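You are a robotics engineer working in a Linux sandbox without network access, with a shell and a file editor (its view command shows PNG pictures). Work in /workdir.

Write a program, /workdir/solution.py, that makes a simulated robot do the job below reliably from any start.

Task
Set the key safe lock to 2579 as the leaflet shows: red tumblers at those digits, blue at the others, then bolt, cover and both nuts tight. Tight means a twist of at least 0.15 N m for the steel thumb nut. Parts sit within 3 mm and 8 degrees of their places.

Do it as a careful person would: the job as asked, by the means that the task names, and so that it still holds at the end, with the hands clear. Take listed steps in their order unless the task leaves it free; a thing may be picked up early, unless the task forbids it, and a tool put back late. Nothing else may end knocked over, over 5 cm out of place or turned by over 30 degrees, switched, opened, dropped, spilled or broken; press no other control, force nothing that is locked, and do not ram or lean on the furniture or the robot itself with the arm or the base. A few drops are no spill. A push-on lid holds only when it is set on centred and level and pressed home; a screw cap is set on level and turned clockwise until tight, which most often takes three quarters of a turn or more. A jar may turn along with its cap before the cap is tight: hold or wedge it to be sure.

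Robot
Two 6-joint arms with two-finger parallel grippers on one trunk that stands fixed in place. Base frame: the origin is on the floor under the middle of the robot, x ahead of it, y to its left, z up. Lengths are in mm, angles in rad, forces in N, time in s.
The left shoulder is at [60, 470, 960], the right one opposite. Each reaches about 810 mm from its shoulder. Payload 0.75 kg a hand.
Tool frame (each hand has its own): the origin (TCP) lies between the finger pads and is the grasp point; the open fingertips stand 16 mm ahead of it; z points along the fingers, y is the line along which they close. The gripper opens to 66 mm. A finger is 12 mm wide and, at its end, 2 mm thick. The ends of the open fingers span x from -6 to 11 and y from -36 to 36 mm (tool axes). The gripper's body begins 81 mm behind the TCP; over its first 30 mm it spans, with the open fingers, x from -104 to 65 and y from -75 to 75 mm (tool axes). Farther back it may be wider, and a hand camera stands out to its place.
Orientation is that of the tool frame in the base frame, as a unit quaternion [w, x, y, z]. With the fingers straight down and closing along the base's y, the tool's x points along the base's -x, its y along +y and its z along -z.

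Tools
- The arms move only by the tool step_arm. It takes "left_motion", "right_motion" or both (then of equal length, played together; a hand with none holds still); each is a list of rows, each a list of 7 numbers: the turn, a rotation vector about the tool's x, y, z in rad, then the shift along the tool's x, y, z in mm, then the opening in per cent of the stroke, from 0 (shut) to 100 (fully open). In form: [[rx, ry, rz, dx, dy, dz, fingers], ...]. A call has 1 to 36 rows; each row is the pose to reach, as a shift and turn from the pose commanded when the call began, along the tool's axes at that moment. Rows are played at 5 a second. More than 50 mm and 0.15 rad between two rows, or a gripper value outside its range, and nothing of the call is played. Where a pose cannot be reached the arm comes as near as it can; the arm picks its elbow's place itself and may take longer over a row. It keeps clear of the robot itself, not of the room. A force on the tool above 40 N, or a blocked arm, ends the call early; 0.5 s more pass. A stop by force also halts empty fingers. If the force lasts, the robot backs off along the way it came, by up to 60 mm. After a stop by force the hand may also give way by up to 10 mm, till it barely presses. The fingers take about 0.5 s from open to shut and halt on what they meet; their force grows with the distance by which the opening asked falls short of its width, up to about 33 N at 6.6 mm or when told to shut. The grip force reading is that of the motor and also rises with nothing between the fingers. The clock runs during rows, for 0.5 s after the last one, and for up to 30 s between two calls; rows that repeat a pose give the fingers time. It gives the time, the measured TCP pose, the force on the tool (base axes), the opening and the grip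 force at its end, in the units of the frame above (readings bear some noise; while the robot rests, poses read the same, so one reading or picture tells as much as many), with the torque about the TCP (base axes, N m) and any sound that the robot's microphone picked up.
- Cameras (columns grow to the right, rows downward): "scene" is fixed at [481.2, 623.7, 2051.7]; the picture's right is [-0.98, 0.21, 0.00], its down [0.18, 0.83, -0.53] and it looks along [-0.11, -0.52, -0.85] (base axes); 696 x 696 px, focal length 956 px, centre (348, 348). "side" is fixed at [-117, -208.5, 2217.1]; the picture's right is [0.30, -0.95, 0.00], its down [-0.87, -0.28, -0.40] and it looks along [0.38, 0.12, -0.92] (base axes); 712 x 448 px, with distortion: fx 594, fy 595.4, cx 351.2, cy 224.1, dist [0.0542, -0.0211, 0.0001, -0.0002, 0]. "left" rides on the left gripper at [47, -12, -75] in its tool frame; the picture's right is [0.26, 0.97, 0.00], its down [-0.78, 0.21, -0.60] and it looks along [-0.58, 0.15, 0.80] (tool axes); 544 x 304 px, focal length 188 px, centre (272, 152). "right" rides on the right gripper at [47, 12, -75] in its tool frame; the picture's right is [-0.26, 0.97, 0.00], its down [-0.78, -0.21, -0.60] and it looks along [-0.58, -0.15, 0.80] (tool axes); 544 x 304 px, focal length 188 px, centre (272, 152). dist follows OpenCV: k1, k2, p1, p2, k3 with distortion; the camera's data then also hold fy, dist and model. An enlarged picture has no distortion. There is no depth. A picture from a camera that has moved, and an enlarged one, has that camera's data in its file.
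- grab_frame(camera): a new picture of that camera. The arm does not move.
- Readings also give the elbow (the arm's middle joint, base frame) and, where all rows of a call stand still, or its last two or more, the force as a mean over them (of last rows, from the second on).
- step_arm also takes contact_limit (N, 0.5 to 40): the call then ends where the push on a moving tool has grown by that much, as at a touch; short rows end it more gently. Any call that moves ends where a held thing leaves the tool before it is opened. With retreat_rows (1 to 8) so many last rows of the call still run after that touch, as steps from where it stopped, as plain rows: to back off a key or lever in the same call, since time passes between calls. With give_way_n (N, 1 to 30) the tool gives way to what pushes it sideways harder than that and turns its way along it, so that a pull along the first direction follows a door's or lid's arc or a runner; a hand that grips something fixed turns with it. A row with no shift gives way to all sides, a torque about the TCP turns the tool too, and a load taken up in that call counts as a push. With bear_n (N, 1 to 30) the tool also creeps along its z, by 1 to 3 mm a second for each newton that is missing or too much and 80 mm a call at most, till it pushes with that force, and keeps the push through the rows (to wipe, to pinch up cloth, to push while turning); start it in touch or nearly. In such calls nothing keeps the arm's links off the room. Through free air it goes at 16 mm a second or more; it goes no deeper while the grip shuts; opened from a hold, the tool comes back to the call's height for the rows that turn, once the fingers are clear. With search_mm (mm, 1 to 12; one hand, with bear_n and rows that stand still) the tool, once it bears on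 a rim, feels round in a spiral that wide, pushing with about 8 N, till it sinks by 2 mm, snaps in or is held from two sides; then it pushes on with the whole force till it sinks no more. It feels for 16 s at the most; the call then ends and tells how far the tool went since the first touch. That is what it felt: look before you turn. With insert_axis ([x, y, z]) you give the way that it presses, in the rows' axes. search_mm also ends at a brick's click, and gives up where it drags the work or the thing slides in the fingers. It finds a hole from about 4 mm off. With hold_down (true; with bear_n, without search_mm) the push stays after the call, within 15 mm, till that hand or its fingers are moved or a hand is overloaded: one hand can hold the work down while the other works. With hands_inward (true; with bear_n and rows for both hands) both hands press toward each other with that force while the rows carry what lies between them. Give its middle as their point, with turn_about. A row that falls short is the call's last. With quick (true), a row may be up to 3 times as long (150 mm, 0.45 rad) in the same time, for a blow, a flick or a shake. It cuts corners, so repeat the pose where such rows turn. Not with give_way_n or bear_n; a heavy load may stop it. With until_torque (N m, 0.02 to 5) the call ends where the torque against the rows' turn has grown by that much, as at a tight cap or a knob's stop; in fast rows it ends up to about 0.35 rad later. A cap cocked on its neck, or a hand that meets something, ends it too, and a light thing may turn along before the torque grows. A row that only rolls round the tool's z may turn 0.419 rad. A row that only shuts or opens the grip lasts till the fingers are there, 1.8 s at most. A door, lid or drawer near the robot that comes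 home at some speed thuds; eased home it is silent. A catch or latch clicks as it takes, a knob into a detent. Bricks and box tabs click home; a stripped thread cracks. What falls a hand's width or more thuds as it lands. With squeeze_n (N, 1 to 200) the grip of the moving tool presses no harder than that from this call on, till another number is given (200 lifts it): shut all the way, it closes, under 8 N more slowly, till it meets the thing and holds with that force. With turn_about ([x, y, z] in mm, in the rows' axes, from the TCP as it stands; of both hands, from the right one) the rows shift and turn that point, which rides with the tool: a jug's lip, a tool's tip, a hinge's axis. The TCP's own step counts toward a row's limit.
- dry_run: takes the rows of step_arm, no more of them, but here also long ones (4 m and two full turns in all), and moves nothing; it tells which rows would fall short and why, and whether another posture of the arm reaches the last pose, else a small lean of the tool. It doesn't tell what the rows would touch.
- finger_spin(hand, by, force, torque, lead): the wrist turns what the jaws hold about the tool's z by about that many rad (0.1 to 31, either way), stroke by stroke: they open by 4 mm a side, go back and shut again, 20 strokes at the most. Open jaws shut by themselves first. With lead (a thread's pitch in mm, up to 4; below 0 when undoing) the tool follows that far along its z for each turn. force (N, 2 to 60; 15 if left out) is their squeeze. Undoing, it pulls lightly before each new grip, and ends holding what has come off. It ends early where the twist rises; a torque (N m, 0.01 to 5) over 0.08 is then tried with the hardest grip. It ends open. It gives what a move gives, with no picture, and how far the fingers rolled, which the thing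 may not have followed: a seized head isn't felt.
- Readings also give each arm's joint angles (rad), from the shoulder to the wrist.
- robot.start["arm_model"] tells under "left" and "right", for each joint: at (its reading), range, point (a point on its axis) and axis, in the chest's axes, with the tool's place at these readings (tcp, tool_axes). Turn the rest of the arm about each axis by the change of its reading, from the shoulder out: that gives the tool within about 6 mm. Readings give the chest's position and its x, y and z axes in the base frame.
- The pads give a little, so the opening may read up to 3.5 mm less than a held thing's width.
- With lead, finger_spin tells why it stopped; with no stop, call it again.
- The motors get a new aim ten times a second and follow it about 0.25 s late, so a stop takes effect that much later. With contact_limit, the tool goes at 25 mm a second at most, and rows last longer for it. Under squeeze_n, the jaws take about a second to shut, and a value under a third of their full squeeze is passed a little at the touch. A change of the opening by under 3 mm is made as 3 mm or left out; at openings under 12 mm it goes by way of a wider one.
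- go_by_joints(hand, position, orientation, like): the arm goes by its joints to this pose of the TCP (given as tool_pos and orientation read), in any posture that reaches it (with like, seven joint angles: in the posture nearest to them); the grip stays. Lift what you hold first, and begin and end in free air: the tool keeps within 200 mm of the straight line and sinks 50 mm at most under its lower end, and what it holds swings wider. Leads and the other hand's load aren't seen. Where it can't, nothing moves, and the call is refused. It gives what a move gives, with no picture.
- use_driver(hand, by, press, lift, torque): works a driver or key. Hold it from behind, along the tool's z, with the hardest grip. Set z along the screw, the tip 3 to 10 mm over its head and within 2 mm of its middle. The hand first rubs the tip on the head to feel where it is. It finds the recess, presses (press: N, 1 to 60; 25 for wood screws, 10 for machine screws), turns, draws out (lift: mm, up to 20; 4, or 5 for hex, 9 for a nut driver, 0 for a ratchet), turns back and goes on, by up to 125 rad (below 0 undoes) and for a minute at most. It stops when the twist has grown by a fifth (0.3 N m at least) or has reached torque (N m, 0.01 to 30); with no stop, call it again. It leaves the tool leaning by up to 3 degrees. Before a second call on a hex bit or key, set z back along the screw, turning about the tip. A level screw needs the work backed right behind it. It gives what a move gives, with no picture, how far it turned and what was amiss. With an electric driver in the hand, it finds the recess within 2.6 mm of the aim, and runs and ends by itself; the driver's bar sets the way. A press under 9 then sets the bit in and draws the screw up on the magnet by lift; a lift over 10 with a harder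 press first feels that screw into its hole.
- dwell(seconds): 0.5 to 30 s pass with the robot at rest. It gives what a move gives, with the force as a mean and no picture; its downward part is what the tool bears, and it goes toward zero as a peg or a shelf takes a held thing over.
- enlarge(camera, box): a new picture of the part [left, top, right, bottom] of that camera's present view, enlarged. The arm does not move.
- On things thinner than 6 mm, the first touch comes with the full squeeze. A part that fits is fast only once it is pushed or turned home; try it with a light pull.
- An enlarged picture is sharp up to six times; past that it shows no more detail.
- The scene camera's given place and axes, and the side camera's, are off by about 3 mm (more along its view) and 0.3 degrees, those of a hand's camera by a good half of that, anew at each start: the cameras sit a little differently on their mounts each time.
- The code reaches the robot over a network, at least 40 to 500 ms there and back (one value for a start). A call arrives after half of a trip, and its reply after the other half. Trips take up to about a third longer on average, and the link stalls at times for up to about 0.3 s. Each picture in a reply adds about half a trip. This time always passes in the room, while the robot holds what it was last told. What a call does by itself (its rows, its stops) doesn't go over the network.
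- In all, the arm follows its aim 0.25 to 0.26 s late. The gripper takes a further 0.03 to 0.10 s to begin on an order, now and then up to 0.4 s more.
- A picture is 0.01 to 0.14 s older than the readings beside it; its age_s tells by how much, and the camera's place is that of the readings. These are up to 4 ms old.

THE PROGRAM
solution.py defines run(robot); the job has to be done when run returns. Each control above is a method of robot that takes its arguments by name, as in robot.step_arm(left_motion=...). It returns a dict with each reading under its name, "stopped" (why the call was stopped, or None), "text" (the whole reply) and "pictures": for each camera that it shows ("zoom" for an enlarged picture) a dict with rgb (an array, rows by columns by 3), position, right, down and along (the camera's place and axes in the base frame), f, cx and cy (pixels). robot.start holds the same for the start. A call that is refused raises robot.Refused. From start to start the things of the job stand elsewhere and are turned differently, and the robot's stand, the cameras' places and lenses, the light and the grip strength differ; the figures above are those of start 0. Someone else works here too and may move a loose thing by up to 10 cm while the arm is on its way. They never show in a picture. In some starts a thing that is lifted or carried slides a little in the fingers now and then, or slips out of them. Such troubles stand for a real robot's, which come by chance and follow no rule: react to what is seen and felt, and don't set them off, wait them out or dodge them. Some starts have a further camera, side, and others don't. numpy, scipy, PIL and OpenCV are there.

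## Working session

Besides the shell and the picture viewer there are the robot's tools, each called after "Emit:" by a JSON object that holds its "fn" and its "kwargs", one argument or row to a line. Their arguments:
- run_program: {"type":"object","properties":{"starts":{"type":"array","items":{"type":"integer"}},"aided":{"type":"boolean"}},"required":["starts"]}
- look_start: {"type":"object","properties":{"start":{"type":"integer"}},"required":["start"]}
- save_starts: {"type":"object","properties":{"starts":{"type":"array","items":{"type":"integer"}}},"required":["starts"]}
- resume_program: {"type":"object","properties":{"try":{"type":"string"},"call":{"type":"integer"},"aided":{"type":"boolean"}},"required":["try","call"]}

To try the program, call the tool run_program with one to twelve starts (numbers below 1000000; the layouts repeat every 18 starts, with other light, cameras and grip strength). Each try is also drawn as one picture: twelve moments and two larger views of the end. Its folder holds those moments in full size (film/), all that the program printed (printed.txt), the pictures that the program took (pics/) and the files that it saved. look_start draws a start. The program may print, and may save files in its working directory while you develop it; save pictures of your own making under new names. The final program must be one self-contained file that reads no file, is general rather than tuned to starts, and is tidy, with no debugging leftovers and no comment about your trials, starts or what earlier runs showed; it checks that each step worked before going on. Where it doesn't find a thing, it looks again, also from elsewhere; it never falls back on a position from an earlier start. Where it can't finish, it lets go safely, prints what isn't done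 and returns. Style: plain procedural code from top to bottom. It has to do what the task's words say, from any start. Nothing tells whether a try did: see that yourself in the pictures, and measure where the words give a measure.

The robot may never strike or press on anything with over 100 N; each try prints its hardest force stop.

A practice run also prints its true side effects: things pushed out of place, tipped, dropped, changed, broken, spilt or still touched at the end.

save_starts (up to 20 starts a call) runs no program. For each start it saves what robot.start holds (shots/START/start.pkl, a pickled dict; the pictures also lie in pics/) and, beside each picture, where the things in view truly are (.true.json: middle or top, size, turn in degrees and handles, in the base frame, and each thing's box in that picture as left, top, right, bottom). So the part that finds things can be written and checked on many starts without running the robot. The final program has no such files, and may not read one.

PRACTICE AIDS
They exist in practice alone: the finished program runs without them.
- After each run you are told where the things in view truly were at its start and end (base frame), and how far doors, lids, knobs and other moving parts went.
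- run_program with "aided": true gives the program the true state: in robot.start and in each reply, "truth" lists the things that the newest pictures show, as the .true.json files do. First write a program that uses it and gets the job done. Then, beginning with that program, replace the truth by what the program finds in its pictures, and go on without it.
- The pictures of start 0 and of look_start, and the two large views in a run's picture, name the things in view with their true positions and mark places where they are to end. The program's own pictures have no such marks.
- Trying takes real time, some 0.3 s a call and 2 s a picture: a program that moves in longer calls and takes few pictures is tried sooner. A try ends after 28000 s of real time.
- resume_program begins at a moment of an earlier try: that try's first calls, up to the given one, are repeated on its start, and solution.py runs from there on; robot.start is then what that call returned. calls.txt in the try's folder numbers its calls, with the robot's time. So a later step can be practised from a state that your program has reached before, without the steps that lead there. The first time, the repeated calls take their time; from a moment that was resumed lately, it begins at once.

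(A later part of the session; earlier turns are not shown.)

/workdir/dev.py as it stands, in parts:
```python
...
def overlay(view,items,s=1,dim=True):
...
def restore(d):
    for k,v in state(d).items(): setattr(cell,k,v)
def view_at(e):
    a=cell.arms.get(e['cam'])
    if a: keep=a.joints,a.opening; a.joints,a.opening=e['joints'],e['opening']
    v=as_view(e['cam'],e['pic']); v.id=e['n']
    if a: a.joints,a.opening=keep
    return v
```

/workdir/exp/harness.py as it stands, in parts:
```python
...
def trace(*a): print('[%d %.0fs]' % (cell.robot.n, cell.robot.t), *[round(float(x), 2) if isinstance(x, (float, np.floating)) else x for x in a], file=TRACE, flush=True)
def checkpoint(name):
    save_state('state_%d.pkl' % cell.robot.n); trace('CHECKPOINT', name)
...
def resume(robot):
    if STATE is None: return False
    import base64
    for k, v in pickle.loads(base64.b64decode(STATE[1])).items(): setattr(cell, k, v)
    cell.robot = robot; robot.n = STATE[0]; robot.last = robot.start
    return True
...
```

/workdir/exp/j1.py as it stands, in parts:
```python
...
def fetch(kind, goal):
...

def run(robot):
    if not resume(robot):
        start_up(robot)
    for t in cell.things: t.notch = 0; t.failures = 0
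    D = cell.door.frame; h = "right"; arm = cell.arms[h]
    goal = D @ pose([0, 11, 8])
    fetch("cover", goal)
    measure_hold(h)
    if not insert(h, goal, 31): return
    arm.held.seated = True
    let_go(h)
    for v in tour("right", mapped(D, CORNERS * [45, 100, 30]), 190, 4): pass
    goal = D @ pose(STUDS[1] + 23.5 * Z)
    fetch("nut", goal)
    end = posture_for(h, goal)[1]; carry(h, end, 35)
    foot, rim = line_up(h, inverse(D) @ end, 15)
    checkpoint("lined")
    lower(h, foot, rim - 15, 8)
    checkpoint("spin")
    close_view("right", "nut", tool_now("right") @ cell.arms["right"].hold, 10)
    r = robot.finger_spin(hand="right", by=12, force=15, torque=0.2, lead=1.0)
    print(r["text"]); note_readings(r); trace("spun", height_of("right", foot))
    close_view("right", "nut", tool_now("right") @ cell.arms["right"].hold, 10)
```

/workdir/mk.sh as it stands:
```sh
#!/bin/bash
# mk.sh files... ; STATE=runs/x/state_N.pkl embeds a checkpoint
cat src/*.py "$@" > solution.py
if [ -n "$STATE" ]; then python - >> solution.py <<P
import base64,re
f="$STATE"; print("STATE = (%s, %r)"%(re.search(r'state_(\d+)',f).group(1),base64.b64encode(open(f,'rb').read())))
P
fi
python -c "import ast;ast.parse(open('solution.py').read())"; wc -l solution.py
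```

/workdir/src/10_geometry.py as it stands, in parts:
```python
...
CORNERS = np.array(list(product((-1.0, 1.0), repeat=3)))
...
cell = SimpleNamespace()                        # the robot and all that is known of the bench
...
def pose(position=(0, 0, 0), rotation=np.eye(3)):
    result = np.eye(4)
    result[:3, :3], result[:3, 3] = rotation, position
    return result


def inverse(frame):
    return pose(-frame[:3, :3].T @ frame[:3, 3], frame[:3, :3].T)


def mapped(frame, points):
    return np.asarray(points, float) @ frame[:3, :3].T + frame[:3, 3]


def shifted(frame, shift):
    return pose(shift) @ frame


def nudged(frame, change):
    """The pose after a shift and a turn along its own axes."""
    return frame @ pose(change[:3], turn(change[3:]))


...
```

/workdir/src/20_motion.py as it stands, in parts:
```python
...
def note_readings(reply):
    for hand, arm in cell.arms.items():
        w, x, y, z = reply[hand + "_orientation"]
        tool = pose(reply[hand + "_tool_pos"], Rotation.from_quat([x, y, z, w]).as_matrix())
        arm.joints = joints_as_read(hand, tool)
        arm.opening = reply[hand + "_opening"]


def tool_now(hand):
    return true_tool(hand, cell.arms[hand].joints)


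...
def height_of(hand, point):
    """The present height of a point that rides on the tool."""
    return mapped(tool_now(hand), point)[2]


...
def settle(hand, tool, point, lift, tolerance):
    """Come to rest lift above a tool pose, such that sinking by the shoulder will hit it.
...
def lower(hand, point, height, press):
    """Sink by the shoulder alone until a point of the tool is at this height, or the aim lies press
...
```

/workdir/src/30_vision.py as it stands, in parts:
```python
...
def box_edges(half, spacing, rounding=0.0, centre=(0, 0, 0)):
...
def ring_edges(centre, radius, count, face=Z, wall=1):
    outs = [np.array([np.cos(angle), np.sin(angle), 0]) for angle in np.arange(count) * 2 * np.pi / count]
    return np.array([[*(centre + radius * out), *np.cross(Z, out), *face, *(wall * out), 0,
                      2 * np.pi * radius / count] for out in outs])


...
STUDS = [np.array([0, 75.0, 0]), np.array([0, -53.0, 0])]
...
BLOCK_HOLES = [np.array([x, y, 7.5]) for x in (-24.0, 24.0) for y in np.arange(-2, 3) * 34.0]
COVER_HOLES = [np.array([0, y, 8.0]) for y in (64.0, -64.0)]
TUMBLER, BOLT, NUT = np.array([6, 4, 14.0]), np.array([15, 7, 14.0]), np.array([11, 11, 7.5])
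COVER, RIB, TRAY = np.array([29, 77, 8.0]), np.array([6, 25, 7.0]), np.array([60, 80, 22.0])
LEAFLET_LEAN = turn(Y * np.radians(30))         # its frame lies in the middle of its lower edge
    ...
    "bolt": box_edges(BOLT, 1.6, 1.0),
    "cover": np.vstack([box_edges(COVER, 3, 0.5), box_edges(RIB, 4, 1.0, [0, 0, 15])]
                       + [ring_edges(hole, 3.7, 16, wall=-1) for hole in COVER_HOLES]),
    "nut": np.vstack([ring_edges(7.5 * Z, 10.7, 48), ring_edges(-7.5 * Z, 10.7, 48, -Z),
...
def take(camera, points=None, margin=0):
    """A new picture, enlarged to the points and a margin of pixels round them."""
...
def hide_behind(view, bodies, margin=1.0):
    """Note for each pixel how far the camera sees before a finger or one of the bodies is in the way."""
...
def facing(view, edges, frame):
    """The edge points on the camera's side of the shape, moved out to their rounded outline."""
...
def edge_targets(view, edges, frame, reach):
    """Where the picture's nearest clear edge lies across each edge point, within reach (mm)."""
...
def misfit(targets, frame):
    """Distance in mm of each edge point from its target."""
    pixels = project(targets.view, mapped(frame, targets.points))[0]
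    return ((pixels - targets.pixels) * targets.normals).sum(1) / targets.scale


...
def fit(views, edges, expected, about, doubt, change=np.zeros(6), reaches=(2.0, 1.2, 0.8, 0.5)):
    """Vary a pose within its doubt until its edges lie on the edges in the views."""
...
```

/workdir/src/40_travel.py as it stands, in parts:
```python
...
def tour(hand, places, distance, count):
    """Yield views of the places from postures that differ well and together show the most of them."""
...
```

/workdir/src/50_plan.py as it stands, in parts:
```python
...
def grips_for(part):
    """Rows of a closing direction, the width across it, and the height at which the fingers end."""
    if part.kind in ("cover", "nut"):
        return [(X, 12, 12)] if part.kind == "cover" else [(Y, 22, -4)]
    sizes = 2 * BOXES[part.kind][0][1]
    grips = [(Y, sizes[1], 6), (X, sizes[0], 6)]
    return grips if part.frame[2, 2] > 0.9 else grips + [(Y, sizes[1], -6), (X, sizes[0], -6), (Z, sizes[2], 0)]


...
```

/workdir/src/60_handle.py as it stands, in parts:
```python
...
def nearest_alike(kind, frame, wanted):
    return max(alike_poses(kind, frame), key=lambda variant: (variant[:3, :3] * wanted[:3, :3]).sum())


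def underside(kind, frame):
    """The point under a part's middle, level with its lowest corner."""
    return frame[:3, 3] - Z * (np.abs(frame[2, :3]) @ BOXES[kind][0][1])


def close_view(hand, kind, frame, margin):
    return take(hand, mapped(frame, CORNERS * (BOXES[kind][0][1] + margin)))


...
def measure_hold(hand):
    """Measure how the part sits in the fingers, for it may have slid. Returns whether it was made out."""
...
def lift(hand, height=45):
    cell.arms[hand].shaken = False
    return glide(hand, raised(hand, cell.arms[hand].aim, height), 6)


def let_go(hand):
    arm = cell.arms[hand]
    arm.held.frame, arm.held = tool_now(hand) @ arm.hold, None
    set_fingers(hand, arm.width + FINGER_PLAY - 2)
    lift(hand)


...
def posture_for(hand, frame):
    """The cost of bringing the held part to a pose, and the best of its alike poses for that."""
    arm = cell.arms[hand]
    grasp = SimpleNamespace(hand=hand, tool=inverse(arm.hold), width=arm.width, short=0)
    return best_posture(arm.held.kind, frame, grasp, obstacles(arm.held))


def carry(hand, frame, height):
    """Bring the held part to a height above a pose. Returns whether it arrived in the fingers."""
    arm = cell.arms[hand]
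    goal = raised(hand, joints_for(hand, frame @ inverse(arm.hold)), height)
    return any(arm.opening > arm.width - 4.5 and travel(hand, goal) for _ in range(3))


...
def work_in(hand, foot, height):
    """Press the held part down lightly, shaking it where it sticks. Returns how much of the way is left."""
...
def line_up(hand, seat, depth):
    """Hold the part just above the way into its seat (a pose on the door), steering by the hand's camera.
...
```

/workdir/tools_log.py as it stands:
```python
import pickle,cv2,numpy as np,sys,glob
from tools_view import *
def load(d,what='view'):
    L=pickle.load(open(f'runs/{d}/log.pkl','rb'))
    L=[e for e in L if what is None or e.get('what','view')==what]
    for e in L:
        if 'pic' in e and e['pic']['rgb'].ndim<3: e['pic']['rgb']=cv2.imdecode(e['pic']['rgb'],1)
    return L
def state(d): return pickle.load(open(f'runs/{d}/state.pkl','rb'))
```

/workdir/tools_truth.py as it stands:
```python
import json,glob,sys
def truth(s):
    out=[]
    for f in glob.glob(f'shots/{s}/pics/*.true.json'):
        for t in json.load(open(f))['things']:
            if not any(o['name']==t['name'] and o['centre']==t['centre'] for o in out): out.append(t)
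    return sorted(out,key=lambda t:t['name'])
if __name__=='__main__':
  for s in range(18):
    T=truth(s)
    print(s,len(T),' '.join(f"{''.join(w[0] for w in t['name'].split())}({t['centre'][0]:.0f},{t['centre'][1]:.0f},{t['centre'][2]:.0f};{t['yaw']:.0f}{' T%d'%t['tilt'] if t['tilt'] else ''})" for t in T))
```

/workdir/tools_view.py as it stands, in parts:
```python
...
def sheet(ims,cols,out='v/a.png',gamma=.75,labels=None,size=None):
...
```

View /workdir/v/a.png

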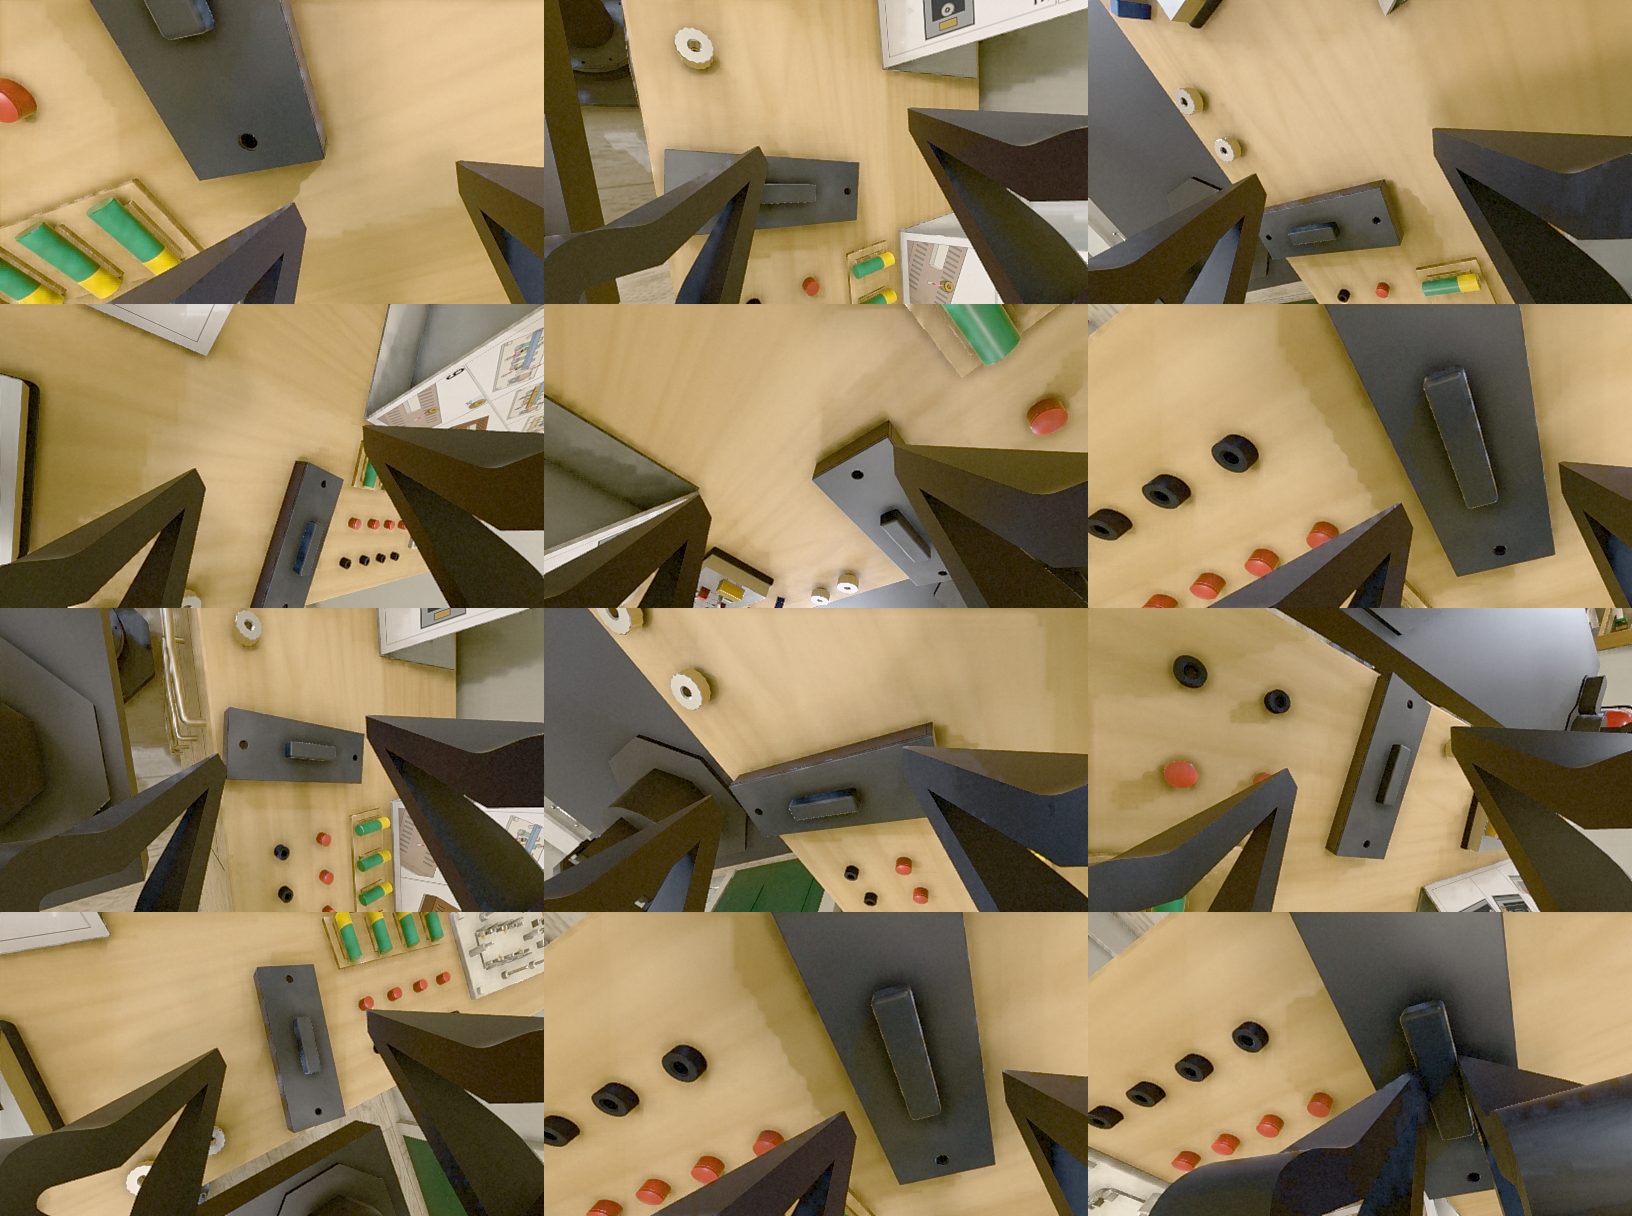

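```bash
cd /workdir && cat > t26.py <<'E'
from dev import *
restore('015_start11')
A=load('015_start11',None)
E_=[e for e in A if e['what']=='view' and e['n']<=399]
V=[view_at(e) for e in E_]
for v in V: hide_behind(v,[])
F0=[t for t in E_[-1]['things'] if t['kind']=='cover'][0]['frame']
print(F0)
# frame at plate top; p: thickness, rib hx, hy, height, rounding, hole y, hole r, plate hx, hy
def edges(p):
    return np.vstack([box_edges([p[7],p[8],p[0]/2],3,0.2,[0,0,-p[0]/2])[:0]]+[b(p)]+[rib(p)]+[ring_edges(np.array([0,s*p[5],0.]),p[6],24,wall=-1) for s in(1,-1)])
def b(p):
    e=box_edges([29,77,9],3,0.2); e[:,:3]*=[p[7]/29,p[8]/77,p[0]/18]; e[:,2]-=p[0]/2; return e
def rib(p):
    e=box_edges([7,25,6],2,0); e=e[e[:,2]>-5.9]; e[:,:3]*=[p[1]/7,p[2]/25,p[3]/12]; e[:,2]+=p[3]/2; e[:,:3]-=p[4]*(e[:,6:9]+e[:,9:12]); e[:,12]=p[4]; return e
p=np.array([18,7,25,12,1.5,64,3.7,29,77.])
Fs=[]
for v in V:
    f=F0@pose([0,0,8]); r=fit([v],edges(p),f,f,np.r_[[3.]*3,[.03]*3],reaches=(4,3,2,1.2,.8)); Fs.append(r.frame); print(v.id,r.share,r.length,r.frame[:3,3])
for it,reach in enumerate((1.5,1.2,1,.8,.8)):
    T=[]
    for v,f in zip(V,Fs):
        e=edges(p); pts,_,_,_=facing(v,e,f); t=edge_targets(v,e,f,reach)
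        idx=np.array([np.argmin(np.linalg.norm(pts-q,axis=1)) for q in t.points]); T.append((t,idx,len(pts)))
    def res(x):
        q=x[:9]; e=edges(q); out=[(q-[18,7,25,12,1.5,64,3.7,29,77])/[3,1,3,3,1,1,1,.02,.02]]
        for k,(v,f,(t,idx,n)) in enumerate(zip(V,Fs,T)):
            pts=facing(v,e,f)[0]
            if len(pts)!=n: pts=None
            else: t.points=pts[idx]
            out.append(misfit(t,nudged(f,x[9+6*k:15+6*k]))*t.trust/np.hypot(.1,.4/t.scale))
        return np.concatenate(out)
    s=least_squares(res,np.r_[p,np.zeros(6*len(V))],loss='cauchy',max_nfev=6,x_scale=np.r_[[1]*9,([1]*3+[.01]*3)*len(V)])
    p=s.x[:9]; Fs=[nudged(f,s.x[9+6*k:15+6*k]) for k,f in enumerate(Fs)]; print(p)
for v,f in zip(V,Fs): print(v.id,f[:3,3],f[2,:3])
sheet([overlay(v,[(edges(p),f)],dim=False) for v,f in zip(V,Fs)],3,gamma=.55)
E
python t26.py
```

```text
[[   0.15   -0.99   -0.    321.95]
 [   0.99    0.15    0.   -495.73]
 [  -0.     -0.      1.    915.06]
 [   0.      0.      0.      1.  ]]
368 0.9750673482181658 307.5025361779665 [ 322.62 -495.96  923.95]
371 0.9787523021666015 413.13155308230614 [ 321.91 -496.36  924.01]
373 0.9006577526654346 721.0692072634474 [ 321.59 -495.76  924.24]
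377 0.9828982718645327 689.6834734446055 [ 321.96 -496.13  922.99]
380 0.9629873434861004 522.3963127736534 [ 322.45 -496.39  924.25]
384 0.9540902851421993 455.89870546096836 [ 322.67 -496.29  922.92]
387 0.962138215050193 636.6338581668338 [ 321.91 -496.26  923.36]
389 0.9585488823873616 695.1043387841393 [ 321.53 -496.2   923.33]
392 0.9667042719549135 785.4429396941816 [ 321.96 -496.23  924.03]
395 0.9641868334493302 783.3975320574427 [ 322.25 -495.7   922.5 ]
399 0.9113284376680437 440.96926341238606 [ 322.26 -496.43  922.92]
[18.    6.99 25.31 11.89  1.21 64.16  3.47 28.91 77.  ]
[17.95  6.96 25.31 11.79  0.94 64.15  3.48 28.91 77.  ]
[17.95  6.94 25.26 11.71  0.7  64.15  3.47 28.91 77.  ]
[17.92  6.93 25.22 11.55  0.38 64.12  3.48 28.94 77.  ]
[18.    6.91 25.1  11.47  0.02 64.15  3.47 28.89 77.  ]
368 [ 322.3  -495.69  923.91] [-0.01  0.01  1.  ]
371 [ 321.88 -496.31  924.13] [0.   0.01 1.  ]
373 [ 321.37 -495.6   923.78] [-0.01 -0.    1.  ]
377 [ 321.94 -496.19  922.89] [-0. -0.  1.]
380 [ 322.51 -496.57  924.35] [-0.01 -0.01  1.  ]
384 [ 322.95 -496.26  923.26] [-0. -0.  1.]
387 [ 321.73 -496.3   923.73] [-0.03  0.01  1.  ]
389 [ 321.48 -495.85  923.78] [-0.01  0.    1.  ]
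392 [ 321.71 -496.49  924.37] [-0.02 -0.01  1.  ]
395 [ 321.95 -495.65  922.6 ] [ 0.   -0.01  1.  ]
399 [ 322.48 -496.4   923.27] [-0. -0.  1.]
```

View /workdir/v/a.png

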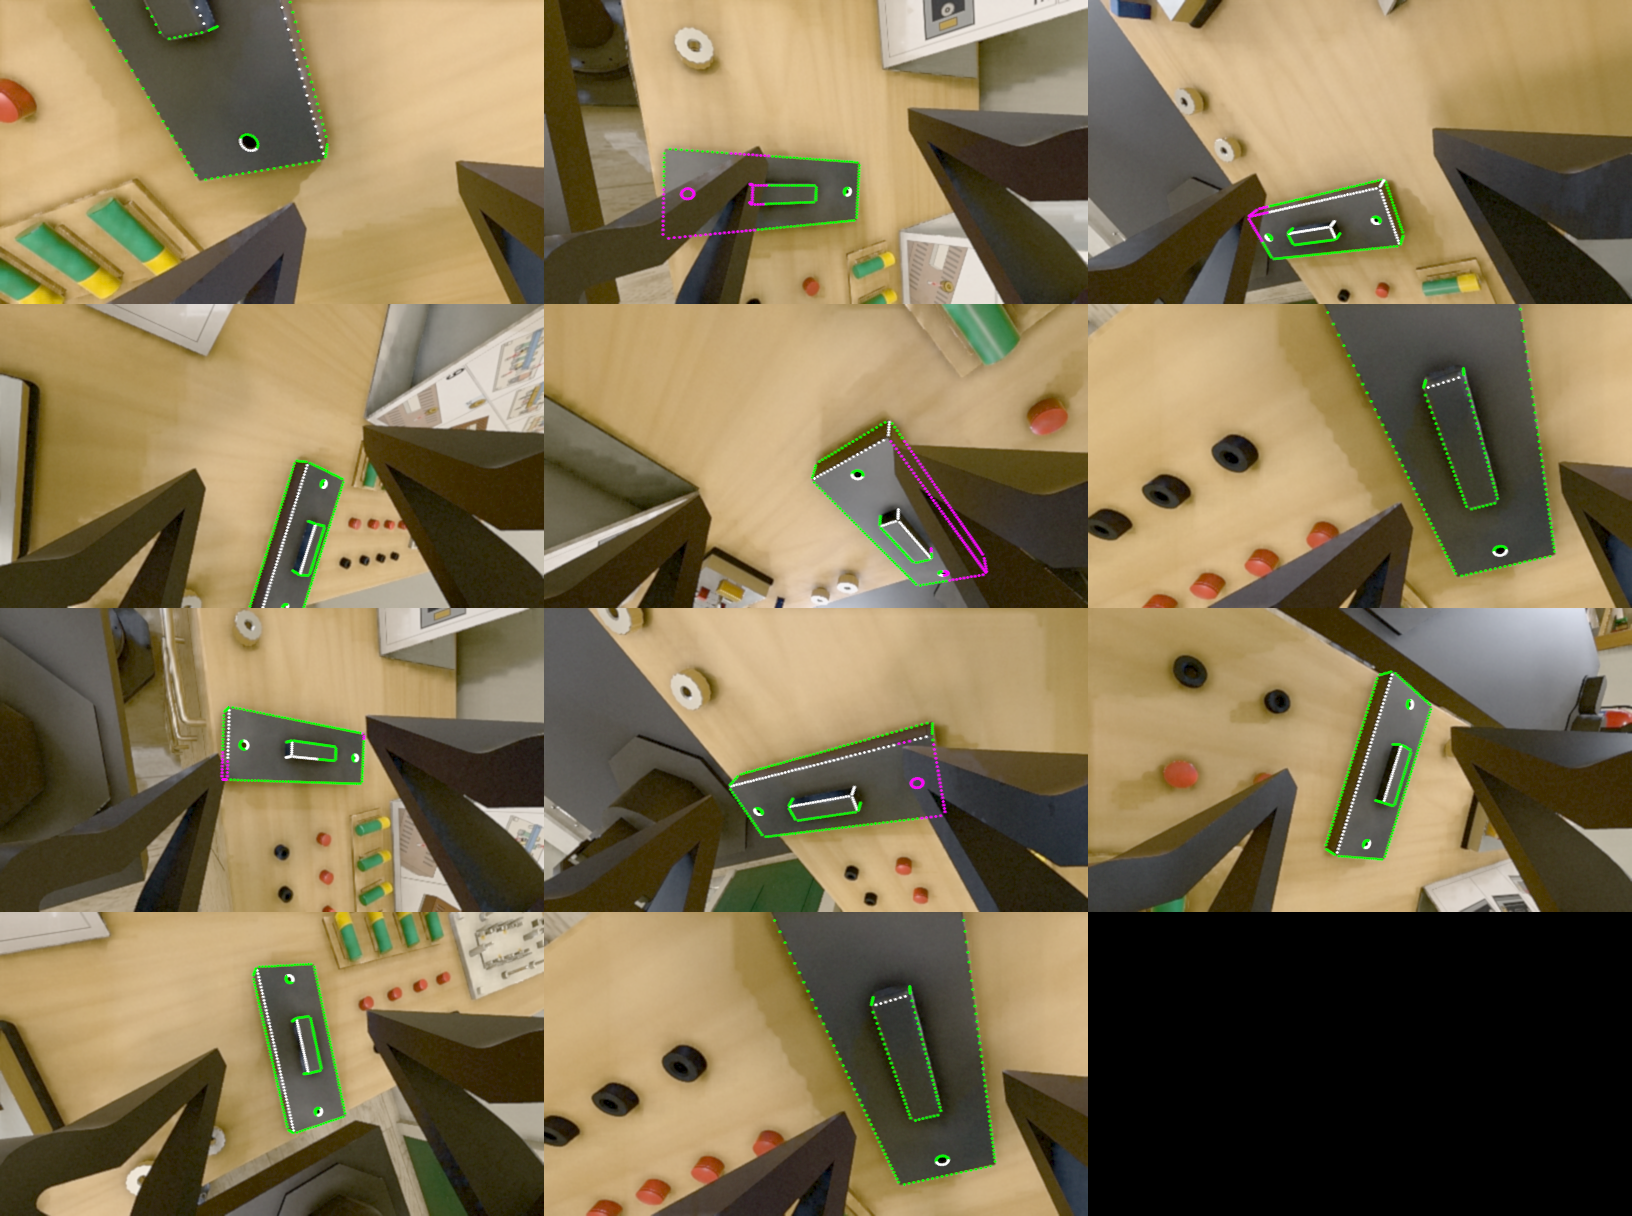

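```bash
cd /workdir && python - <<'E'
import re
s=open('src/30_vision.py').read()
s=s.replace("COVER_HOLES = [np.array([0, y, 8.0])","COVER_HOLES = [np.array([0, y, 9.0])")
s=s.replace("np.array([29, 77, 8.0]), np.array([6, 25, 7.0])","np.array([29, 77, 9.0]), np.array([7, 25, 6.0])")
s=s.replace("box_edges(COVER, 3, 0.5), box_edges(RIB, 4, 1.0, [0, 0, 15])]","box_edges(COVER, 3, 0.3), box_edges(RIB, 4, 0.8, [0, 0, 15])]")
s=s.replace("ring_edges(hole, 3.7, 16, wall=-1)","ring_edges(hole, 3.5, 16, wall=-1)")
open('src/30_vision.py','w').write(s)
s=open('src/50_plan.py').read()
s=s.replace("[(X, 12, 12)]","[(X, 14, 11)]")
open('src/50_plan.py','w').write(s)
j=open('exp/j1.py').read()
open('exp/common.py','w').write(j[:j.index("def run(robot)")])
E
cat > exp/j2.py <<'E'
def run(robot):
    resume(robot)
    D = cell.door.frame; h = "right"; arm = cell.arms[h]
    goal = D @ pose([0, 11, 9]); arm.width = 14
    arm.hold = arm.hold @ pose([0, 0, -1])
    end = nearest_alike("cover", goal, tool_now(h) @ arm.hold)
    for off in ([1.5, 0, 0], [0, -1.5, 0], [-2.5, 0, 0], [0, 2.5, 0], [0, 0, 0]):
        measure_hold(h)
        entry = shifted(end, 31 * Z + off); tool = entry @ inverse(arm.hold); foot = mapped(inverse(tool), underside("cover", entry))
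        settle(h, tool, foot, 10, 0.5)
        rim = underside("cover", entry)[2]
        left = lower(h, foot, rim - 31, 10)
        trace("RESULT", off, 31 - left)
        take("scene", mapped(D, CORNERS * [60, 110, 40]))
        measure_hold(h)
        if any(off): lift(h, 41 - left)
    if left > 3:
        left = work_in(h, foot, rim - 31); trace("RESULT worked", 31 - left)
    if left > 3: return
    arm.held.seated = True
    let_go(h)
    for v in tour("right", mapped(D, CORNERS * [45, 100, 30]), 190, 4): pass
    goal = D @ pose(STUDS[1] + 25.5 * Z)
    fetch("nut", goal)
    end = posture_for(h, goal)[1]; carry(h, end, 35)
    checkpoint("carried")
    foot, rim = line_up(h, inverse(D) @ end, 13)
    checkpoint("lined")
    lower(h, foot, rim - 13, 8)
    checkpoint("spin")
    close_view("right", "nut", tool_now("right") @ cell.arms["right"].hold, 10)
    r = robot.finger_spin(hand="right", by=12, force=15, torque=0.2, lead=1.0)
    print(r["text"]); note_readings(r); trace("spun", height_of("right", foot))
    close_view("right", "nut", tool_now("right") @ cell.arms["right"].hold, 10)
E
cp runs/015_start11/state.pkl runs/015_start11/state_421.pkl; STATE=runs/015_start11/state_421.pkl ./mk.sh exp/common.py exp/j2.py exp/harness.py; tail -3 runs/015_start11/calls.txt | cut -c1-200
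```

```text
1462 solution.py
419 783.9 s step_arm
420 784.1 s enlarge
421 784.4 s enlarge
```

Emit:
{"fn": "resume_program", "kwargs": {
  "try": "015_start11",
  "call": 421,
  "aided": true
}}

```text
start 11: the program ran to its end; ended at 982 s after 124 calls; force stops 0; side effects: ks nut0 is still touched; picture: runs/016_start11/film.png
truly, at the start (base frame, mm): blue tumbler middle [358.0, -75.0, 919.0], turned -107.0 degrees; red tumbler middle [387.0, 98.0, 925.0], turned -90.0 degrees; blue tumbler middle [292.0, -251.0, 919.0], turned 118.0 degrees; blue tumbler middle [286.0, 63.0, 919.0], turned -154.0 degrees; red tumbler middle [285.0, -32.0, 919.0], turned 84.0 degrees; blue tumbler middle [387.0, 64.0, 925.0], turned -90.0 degrees; red tumbler middle [297.0, -57.0, 919.0], turned -91.0 degrees; blue tumbler middle [295.0, -163.0, 919.0], turned -155.0 degrees; red tumbler middle [287.0, 14.0, 919.0], turned -151.0 degrees; blue tumbler middle [387.0, 30.0, 925.0], turned -90.0 degrees; brass latch bolt middle [350.0, -364.0, 919.0], turned -80.0 degrees; black lock cover middle [407.0, -450.0, 920.0], turned 177.0 degrees; steel thumb nut middle [279.0, -325.0, 912.0], turned -145.0 degrees; steel thumb nut middle [285.0, -378.0, 912.0], turned -126.0 degrees; tumbler block middle [363.0, 30.0, 912.0], turned -90.0 degrees; key safe door middle [373.0, -196.0, 934.0], turned -90.0 degrees
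truly, at the end (base frame, mm): blue tumbler middle [292.0, -251.0, 919.0], turned 118.0 degrees; blue tumbler middle [286.0, 63.0, 919.0], turned -154.0 degrees; red tumbler middle [391.0, -229.0, 933.0], turned 91.0 degrees; blue tumbler middle [387.0, 62.0, 925.0], turned -90.0 degrees; blue tumbler middle [295.0, -163.0, 919.0], turned -155.0 degrees; blue tumbler middle [387.0, 28.0, 925.0], turned -90.0 degrees; brass latch bolt middle [374.0, -275.0, 933.0], turned -90.0 degrees; black lock cover middle [373.0, -184.0, 948.0], turned -90.0 degrees; steel thumb nut middle [374.0, -248.0, 965.0], turned 166.0 degrees; steel thumb nut middle [285.0, -378.0, 912.0], turned -126.0 degrees; key safe door middle [374.0, -195.0, 934.0], turned -90.0 degrees; key safe leaflet middle [552.0, -156.0, 1038.0], turned -88.0 degrees; guide book drawer middle [402.0, -350.0, 787.0], slid to 0.0 (shut 0.0, open 275.0); tumbler block middle [363.0, 29.0, 912.0], turned -90.0 degrees; door key middle [418.0, 250.0, 912.0], turned -70.0 degrees; key tray middle [418.0, 250.0, 927.0], turned -85.0 degrees
truly, parts that move: guide book drawer slides from 0 (shut) to 275 (open) mm: 0 at the start, 0 to 0 on the way, 0 at the end
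time: 981.9
left_tool_pos: [248.5, 470.9, 1098.2]
left_orientation: [0.001, -0.001, 1.0, -0.011]
left_wrist_force: [-1.1, -0.4, -0.3]
left_wrist_torque: [0.0, 0.03, 0.03]
left_opening: 14.9
left_grasp_force: 0.0
left_joint angles: [-0.026, -0.553, 0.0, 1.953, 0.021, 1.742, -0.023]
left_elbow: [-46.9, 467.0, 1246.0]
right_tool_pos: [375.6, -250.4, 972.4]
right_orientation: [0.006, 0.942, 0.326, -0.086]
right_wrist_force: [-7.4, -2.6, 0.1]
right_wrist_torque: [0.0, -0.49, 0.01]
right_opening: 22.4
right_grasp_force: 13.2
right_joint angles: [0.592, 0.229, 0.0, 1.576, 0.031, 1.504, 3.061]
right_elbow: [163.9, -400.0, 1239.0]
chest position: [-0.0, -0.1, 960.1]
chest axes: [[1.0, 0.0, 0.0], [0.0, 1.0, 0.0], [0.0, 0.0, 1.0]]
fingers rolled: 2.147
strokes: 5
stopped: the arm has no room for the strokes
calls 545 time 981.9
```

```bash
cd /workdir && cat runs/016_start11/trace.txt | cut -c1-170
```

```text
[422 0s] hold 0.92 249.72 [ -1.95   0.23  -5.29  23.   -15.08  -0.82] 13.3
[423 788s] settle 0 False [ 1.16  0.53  1.55 -5.21 -1.58] -0.2 [-2.53 -4.19  5.18  1.04 -1.91 -4.54]
[424 790s] settle 1 True [ 0.25 -0.05 -1.25  0.52  1.38] -0.2 [-2.53 -4.19  5.18  0.98 -2.78 -3.4 ]
[424 790s] lower 40.8 -2.4 [ 367.17 -195.74] [-7.8, -6.9, -4.8]
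[425 791s] lower 35.5 -0.0 [ 367.34 -195.3 ] [-4.5, -4.7, 1.1]
[426 793s] lower 28.3 0.8 [ 367.67 -195.21] [-2.3, -2.2, 1.8]
[427 794s] lower 19.7 -0.7 [ 367.8  -195.21] [-3.1, -2.9, 0.9]
[428 795s] lower 15.7 4.4 [ 367.9  -195.33] [-6.1, -7.5, 4.4]
[429 796s] lower 15.6 11.8 [ 367.95 -195.48] [-10.2, -10.3, 11.0]
[429 796s] RESULT [1.5, 0, 0] 15.38
[431 796s] hold 1.0 270.83 [ -0.06   0.1   -0.15  -4.   -36.57  -3.42] 13.3
[433 799s] hold 0.95 258.04 [ 0.07  0.   -0.09 -2.63 -0.54 -0.38] 13.3
[434 802s] settle 0 False [ 0.79  0.95 -1.28  0.13  3.28] -12.8 [ -3.05 -22.19   9.46   1.53  -4.62  -1.93]
[435 805s] settle 1 False [-0.15  0.18  0.93 -1.69 -1.85] -6.4 [ -3.51 -30.23   8.25   1.78  -3.21  -3.58]
[436 807s] settle 2 False [-0.15 -0.11  0.44  2.02  1.3 ] -3.4 [ -3.   -35.04   8.5    0.8   -3.94  -2.16]
[436 807s] lower 37.6 -16.3 [ 365.35 -197.24] [6.1, 5.5, -3.0]
[437 809s] lower 38.2 -8.0 [ 365.03 -197.75] [-7.6, -8.2, -8.0]
[438 810s] lower 36.6 -1.9 [ 365.45 -197.25] [-7.5, -7.9, -3.1]
[439 811s] lower 30.4 0.3 [ 365.87 -197.06] [-3.9, -3.4, 1.3]
[440 812s] lower 21.3 -1.5 [ 366.   -196.76] [-5.5, -6.4, -1.3]
[441 814s] lower 16.2 1.2 [ 366.16 -196.92] [-5.6, -4.7, 2.5]
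[442 815s] lower 6.3 -0.0 [ 365.39 -196.91] [-1.8, -2.0, 3.5]
[443 816s] lower 3.7 0.5 [ 365.59 -197.31] [-8.9, -9.3, -0.2]
[444 817s] lower 1.9 1.2 [ 365.38 -197.51] [-10.6, -10.9, 0.0]
[445 817s] lower 1.9 2.7 [ 365.38 -197.51] [-6.4, -5.5, 5.0]
[446 818s] lower 1.9 4.1 [ 365.48 -197.51] [-11.2, -11.9, 3.1]
[447 819s] lower 1.9 5.5 [ 365.48 -197.41] [-6.0, -6.4, 8.3]
[448 820s] lower 1.9 6.5 [ 365.43 -197.56] [-12.5, -13.5, 5.9]
[449 821s] lower 0.7 5.9 [ 365.08 -197.5 ] [-14.0, -13.2, 8.3]
[449 821s] RESULT [0, -1.5, 0] 30.31
[451 821s] hold 0.98 215.78 [ -0.08  -0.31  -0.14  32.18 -68.51  -4.53] 13.3
[453 824s] hold 0.94 228.81 [ 0.62  0.06  0.04 -2.46 -7.53  2.38] 13.3
[454 827s] settle 0 False [ 0.9   0.33  1.49 -2.5  -0.73] -1.0 [ -2.67 -36.82   9.34   1.2   -2.64  -2.39]
[455 830s] settle 1 True [-0.26 -0.39 -4.02  3.07 -0.69] -0.3 [ -2.67 -36.82   9.34   2.16  -5.25  -2.99]
[455 830s] lower 40.7 -16.3 [ 362.67 -196.09] [-0.2, -0.7, -5.5]
[456 831s] lower 41.1 -8.0 [ 363.14 -195.34] [-0.5, -1.4, -1.5]
[457 832s] lower 40.8 -0.9 [ 363.15 -195.23] [-1.3, -2.7, 2.6]
[458 833s] lower 32.6 -0.7 [ 363.27 -195.05] [-1.6, -1.4, 2.6]
[459 835s] lower 23.8 -1.8 [ 363.3  -195.23] [-4.0, -4.2, 0.0]
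[460 836s] lower 16.6 -0.2 [ 363.9  -195.84] [-11.4, -12.1, -3.4]
[461 837s] lower 14.6 4.8 [ 364.8  -196.96] [-10.8, -12.9, 5.1]
[462 838s] lower 3.6 1.2 [ 364.52 -197.64] [-0.8, -1.7, 7.7]
[463 839s] lower 2.3 2.8 [ 364.69 -198.25] [-4.8, -7.4, 6.9]
[464 840s] lower 2.3 4.3 [ 364.69 -198.25] [-6.0, -7.2, 7.8]
[465 841s] lower 2.3 5.7 [ 364.7  -198.15] [-4.5, -5.8, 10.3]
[466 842s] lower 2.0 6.7 [ 364.5  -198.23] [-10.1, -12.6, 7.8]
[467 842s] lower 2.0 8.2 [ 364.5  -198.23] [-6.0, -8.8, 12.2]
[468 843s] lower 2.0 9.7 [ 364.5  -198.23] [-3.6, -5.2, 15.6]
[469 844s] lower 1.9 10.6 [ 364.45 -198.28] [-13.5, -16.2, 9.9]
[469 844s] RESULT [-2.5, 0, 0] 29.11
[471 844s] hold 0.99 218.8 [ -1.31  -0.11  -0.22  12.77 -70.12  -8.19] 13.3
[473 847s] hold 0.94 235.29 [ -0.11   0.11  -0.17  -6.24 -19.38  -1.28] 13.3
[474 850s] settle 0 False [-0.49 -0.03 -2.57  0.82 -0.53] -2.1 [ -3.42 -40.     9.85   2.69  -6.84  -3.92]
[474 850s] lower 38.9 -18.2 [ 364.98 -193.19] [3.3, 2.8, -4.2]
[475 852s] lower 39.2 -9.8 [ 365.05 -192.83] [-0.1, 1.0, -2.8]
[476 853s] lower 39.2 -2.2 [ 365.61 -192.29] [-5.4, -5.1, -1.4]
[477 854s] lower 31.5 -1.6 [ 365.87 -192.74] [-6.1, -6.2, 0.0]
[478 855s] lower 21.7 -4.7 [ 366.41 -192.63] [-13.3, -15.0, -7.0]
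[479 857s] lower 18.2 0.8 [ 366.16 -192.67] [-9.8, -10.9, -1.1]
[480 858s] lower 16.3 5.2 [ 366.17 -193.07] [-13.8, -13.3, 4.5]
[481 859s] lower 16.2 12.3 [ 366.36 -193.19] [-4.4, -5.7, 19.6]
[481 859s] RESULT [0, 2.5, 0] 14.81
[483 859s] hold 0.91 227.06 [  0.16   0.1    0.18  -9.88 -49.3   -1.43] 13.3
[485 861s] hold 0.87 217.9 [ 0.03  0.   -0.06 -4.91 -1.98 -3.2 ] 13.3
[486 865s] settle 0 False [ 0.18 -0.26  1.28 -0.4   1.59] -0.7 [ -2.95 -39.77   8.55   2.62  -5.52  -2.67]
[486 865s] lower 40.3 -17.1 [ 365.63 -195.96] [7.8, 7.4, -2.6]
[487 866s] lower 40.6 -8.2 [ 365.54 -195.14] [2.4, 2.5, -0.3]
[488 867s] lower 38.4 -2.8 [ 365.85 -195.26] [-12.3, -13.5, -6.6]
[489 868s] lower 31.6 -3.0 [ 366.33 -195.11] [-8.9, -10.0, -2.9]
[490 870s] lower 24.6 -1.1 [ 366.23 -195.12] [-5.0, -4.8, 0.5]
[491 871s] lower 18.9 0.9 [ 366.15 -195.09] [-1.3, 0.0, 3.6]
[492 872s] lower 15.2 3.8 [ 366.46 -196.1 ] [-12.2, -14.5, 4.6]
[493 874s] lower 14.6 10.1 [ 366.01 -196.94] [-13.0, -13.4, 12.1]
[493 874s] RESULT [0, 0, 0] 16.41
[495 874s] hold 0.94 237.87 [ -0.41   0.03   0.17  -8.88 -49.24  -4.81] 13.3
[495 874s] lower 14.6 10.1 [ 366.01 -196.94] None
[496 876s] lower 4.5 0.2 [ 365.57 -196.98] [-9.4, -9.5, 5.0]
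[497 877s] lower 2.8 1.2 [ 365.79 -197.28] [-13.9, -17.3, 2.6]
[498 878s] lower 2.8 2.8 [ 365.89 -197.28] [-9.8, -10.2, 6.7]
[499 879s] lower 2.8 4.5 [ 365.89 -197.28] [-7.7, -7.6, 9.7]
[500 880s] lower 2.8 5.7 [ 365.8  -197.37] [-13.1, -16.1, 7.3]
[501 881s] lower 2.5 6.6 [ 365.69 -197.37] [-10.2, -9.8, 10.4]
[502 882s] lower 2.5 8.0 [ 365.69 -197.38] [-5.4, -4.1, 15.7]
[502 882s] RESULT worked 28.54
[516 909s] CHECKPOINT nut
[516 909s] plan nut right 22 6.48 True [ -95.   -128.32  -20.24] [ -0.33 -53.    25.5 ]
[519 917s] look nut 0.51 0.63 [0.1  0.79 0.35] [-0. -0.  1.]
[521 922s] settle 0 False [ 0.05  1.23  8.04 -1.81 -0.94] 10.0 [ -2.44 -21.77   7.4   -1.22  -1.89  -0.92]
[522 924s] settle 1 False [ 0.65 -0.22  2.   -5.36 -0.92] 5.6 [-1.85 -8.23  5.85 -0.33  1.44 -1.3 ]
[523 927s] settle 2 False [ 0.5   0.16  5.2  -3.2  -3.16] 1.1 [-0.29 -4.9   4.46 -2.06  4.78 -0.82]
[523 927s] lower 21.1 -0.7 [ 272.23 -328.37] [-3.8, -0.9, -1.0]
[524 928s] lower 15.4 1.2 [ 271.6  -328.84] [-4.2, -3.6, 0.1]
[525 929s] lower 7.5 1.7 [ 270.52 -329.65] [-2.1, -3.9, 1.4]
[526 930s] lower 2.6 1.2 [ 269.37 -329.14] [-5.0, -2.2, -1.0]
[527 931s] lower 1.7 1.6 [ 269.2  -329.17] [-3.4, -1.4, 3.4]
[528 932s] lower -1.1 0.7 [ 268.66 -329.89] [-5.6, -4.3, -0.3]
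[529 933s] shut [ 0.45 -0.63  1.35  6.69 -0.02  2.04] 21.1
[531 940s] CHECKPOINT carried
[532 940s] hold 0.66 58.53 [  -1.48    0.02    1.06   13.32 -115.56    0.54] 21.1
[532 940s] hold 0.73 65.3 [  -2.3    -0.21    2.15    8.5  -139.89    3.07] 21.1
[533 940s] door 1.0 142.31 [ 0.49  0.07  0.02 -0.95 -4.   -1.66]
[533 940s] error [   2.48   -1.76   16.15 -168.8   -11.81]
[534 943s] settle 0 False [-1.36 -1.27 -4.34  6.51  2.34] 0.1 [ 0.09 -4.59  3.95 -1.75  0.39  0.57]
[535 946s] settle 1 True [ 0.05  0.22 -2.52  2.49  0.16] 0.1 [ 0.09 -4.59  3.95 -0.64 -2.81 -0.58]
[536 946s] hold 0.82 72.98 [ 0.03  0.18  0.06 12.74 15.14 -1.16] 21.1
[537 946s] door 1.0 162.19 [ 0.41  0.18 -0.08  0.11 -0.95 -1.03]
[537 946s] error [ -0.04   0.26 -15.89  14.52   2.56]
[537 946s] CHECKPOINT lined
[537 946s] lower 23.0 -3.0 [ 365.32 -259.24] None
[538 948s] lower 17.6 1.3 [ 366.1  -258.49] [-5.1, -3.5, -0.2]
[539 949s] lower 9.6 0.5 [ 366.1  -258.91] [-8.9, -6.5, -2.4]
[540 950s] lower 6.5 3.0 [ 366.18 -258.93] [-10.5, -7.9, 1.8]
[541 951s] lower 5.5 5.5 [ 366.41 -259.37] [-10.8, -9.2, 6.8]
[542 952s] lower 5.4 8.2 [ 366.48 -259.36] [-6.5, -5.0, 12.1]
[542 952s] CHECKPOINT spin
[544 982s] !! finger_spin the arm has no room for the strokes []
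[544 982s] spun 954.72
```

```bash
cd /workdir && python - <<'E'
from dev import *
A=load('016_start11',None)
print([(e['n'],e['tag']) for e in A if e['what']=='view'])
ims=[e['pic']['rgb'] for e in A if e['what']=='view' and e['n']>503]
sheet(ims[:12],3,gamma=.6)
for e in A:
    if e['what']=='call' and e['name']=='finger_spin': print(e['args'])
E
```

```text
[(422, 'close_view/measure_hold'), (430, 'run/run'), (431, 'close_view/measure_hold'), (433, 'close_view/measure_hold'), (450, 'run/run'), (451, 'close_view/measure_hold'), (453, 'close_view/measure_hold'), (470, 'run/run'), (471, 'close_view/measure_hold'), (473, 'close_view/measure_hold'), (482, 'run/run'), (483, 'close_view/measure_hold'), (485, 'close_view/measure_hold'), (494, 'run/run'), (495, 'close_view/measure_hold'), (507, 'tour/run'), (511, 'tour/run'), (514, 'tour/run'), (516, 'tour/run'), (519, 'close_view/pick'), (532, 'close_view/measure_hold'), (533, 'door_as_seen/line_up'), (536, 'close_view/measure_hold'), (537, 'door_as_seen/line_up'), (543, 'close_view/run'), (545, 'close_view/run')]
{'hand': 'right', 'by': 12, 'force': 15, 'torque': 0.2, 'lead': 1.0}
```

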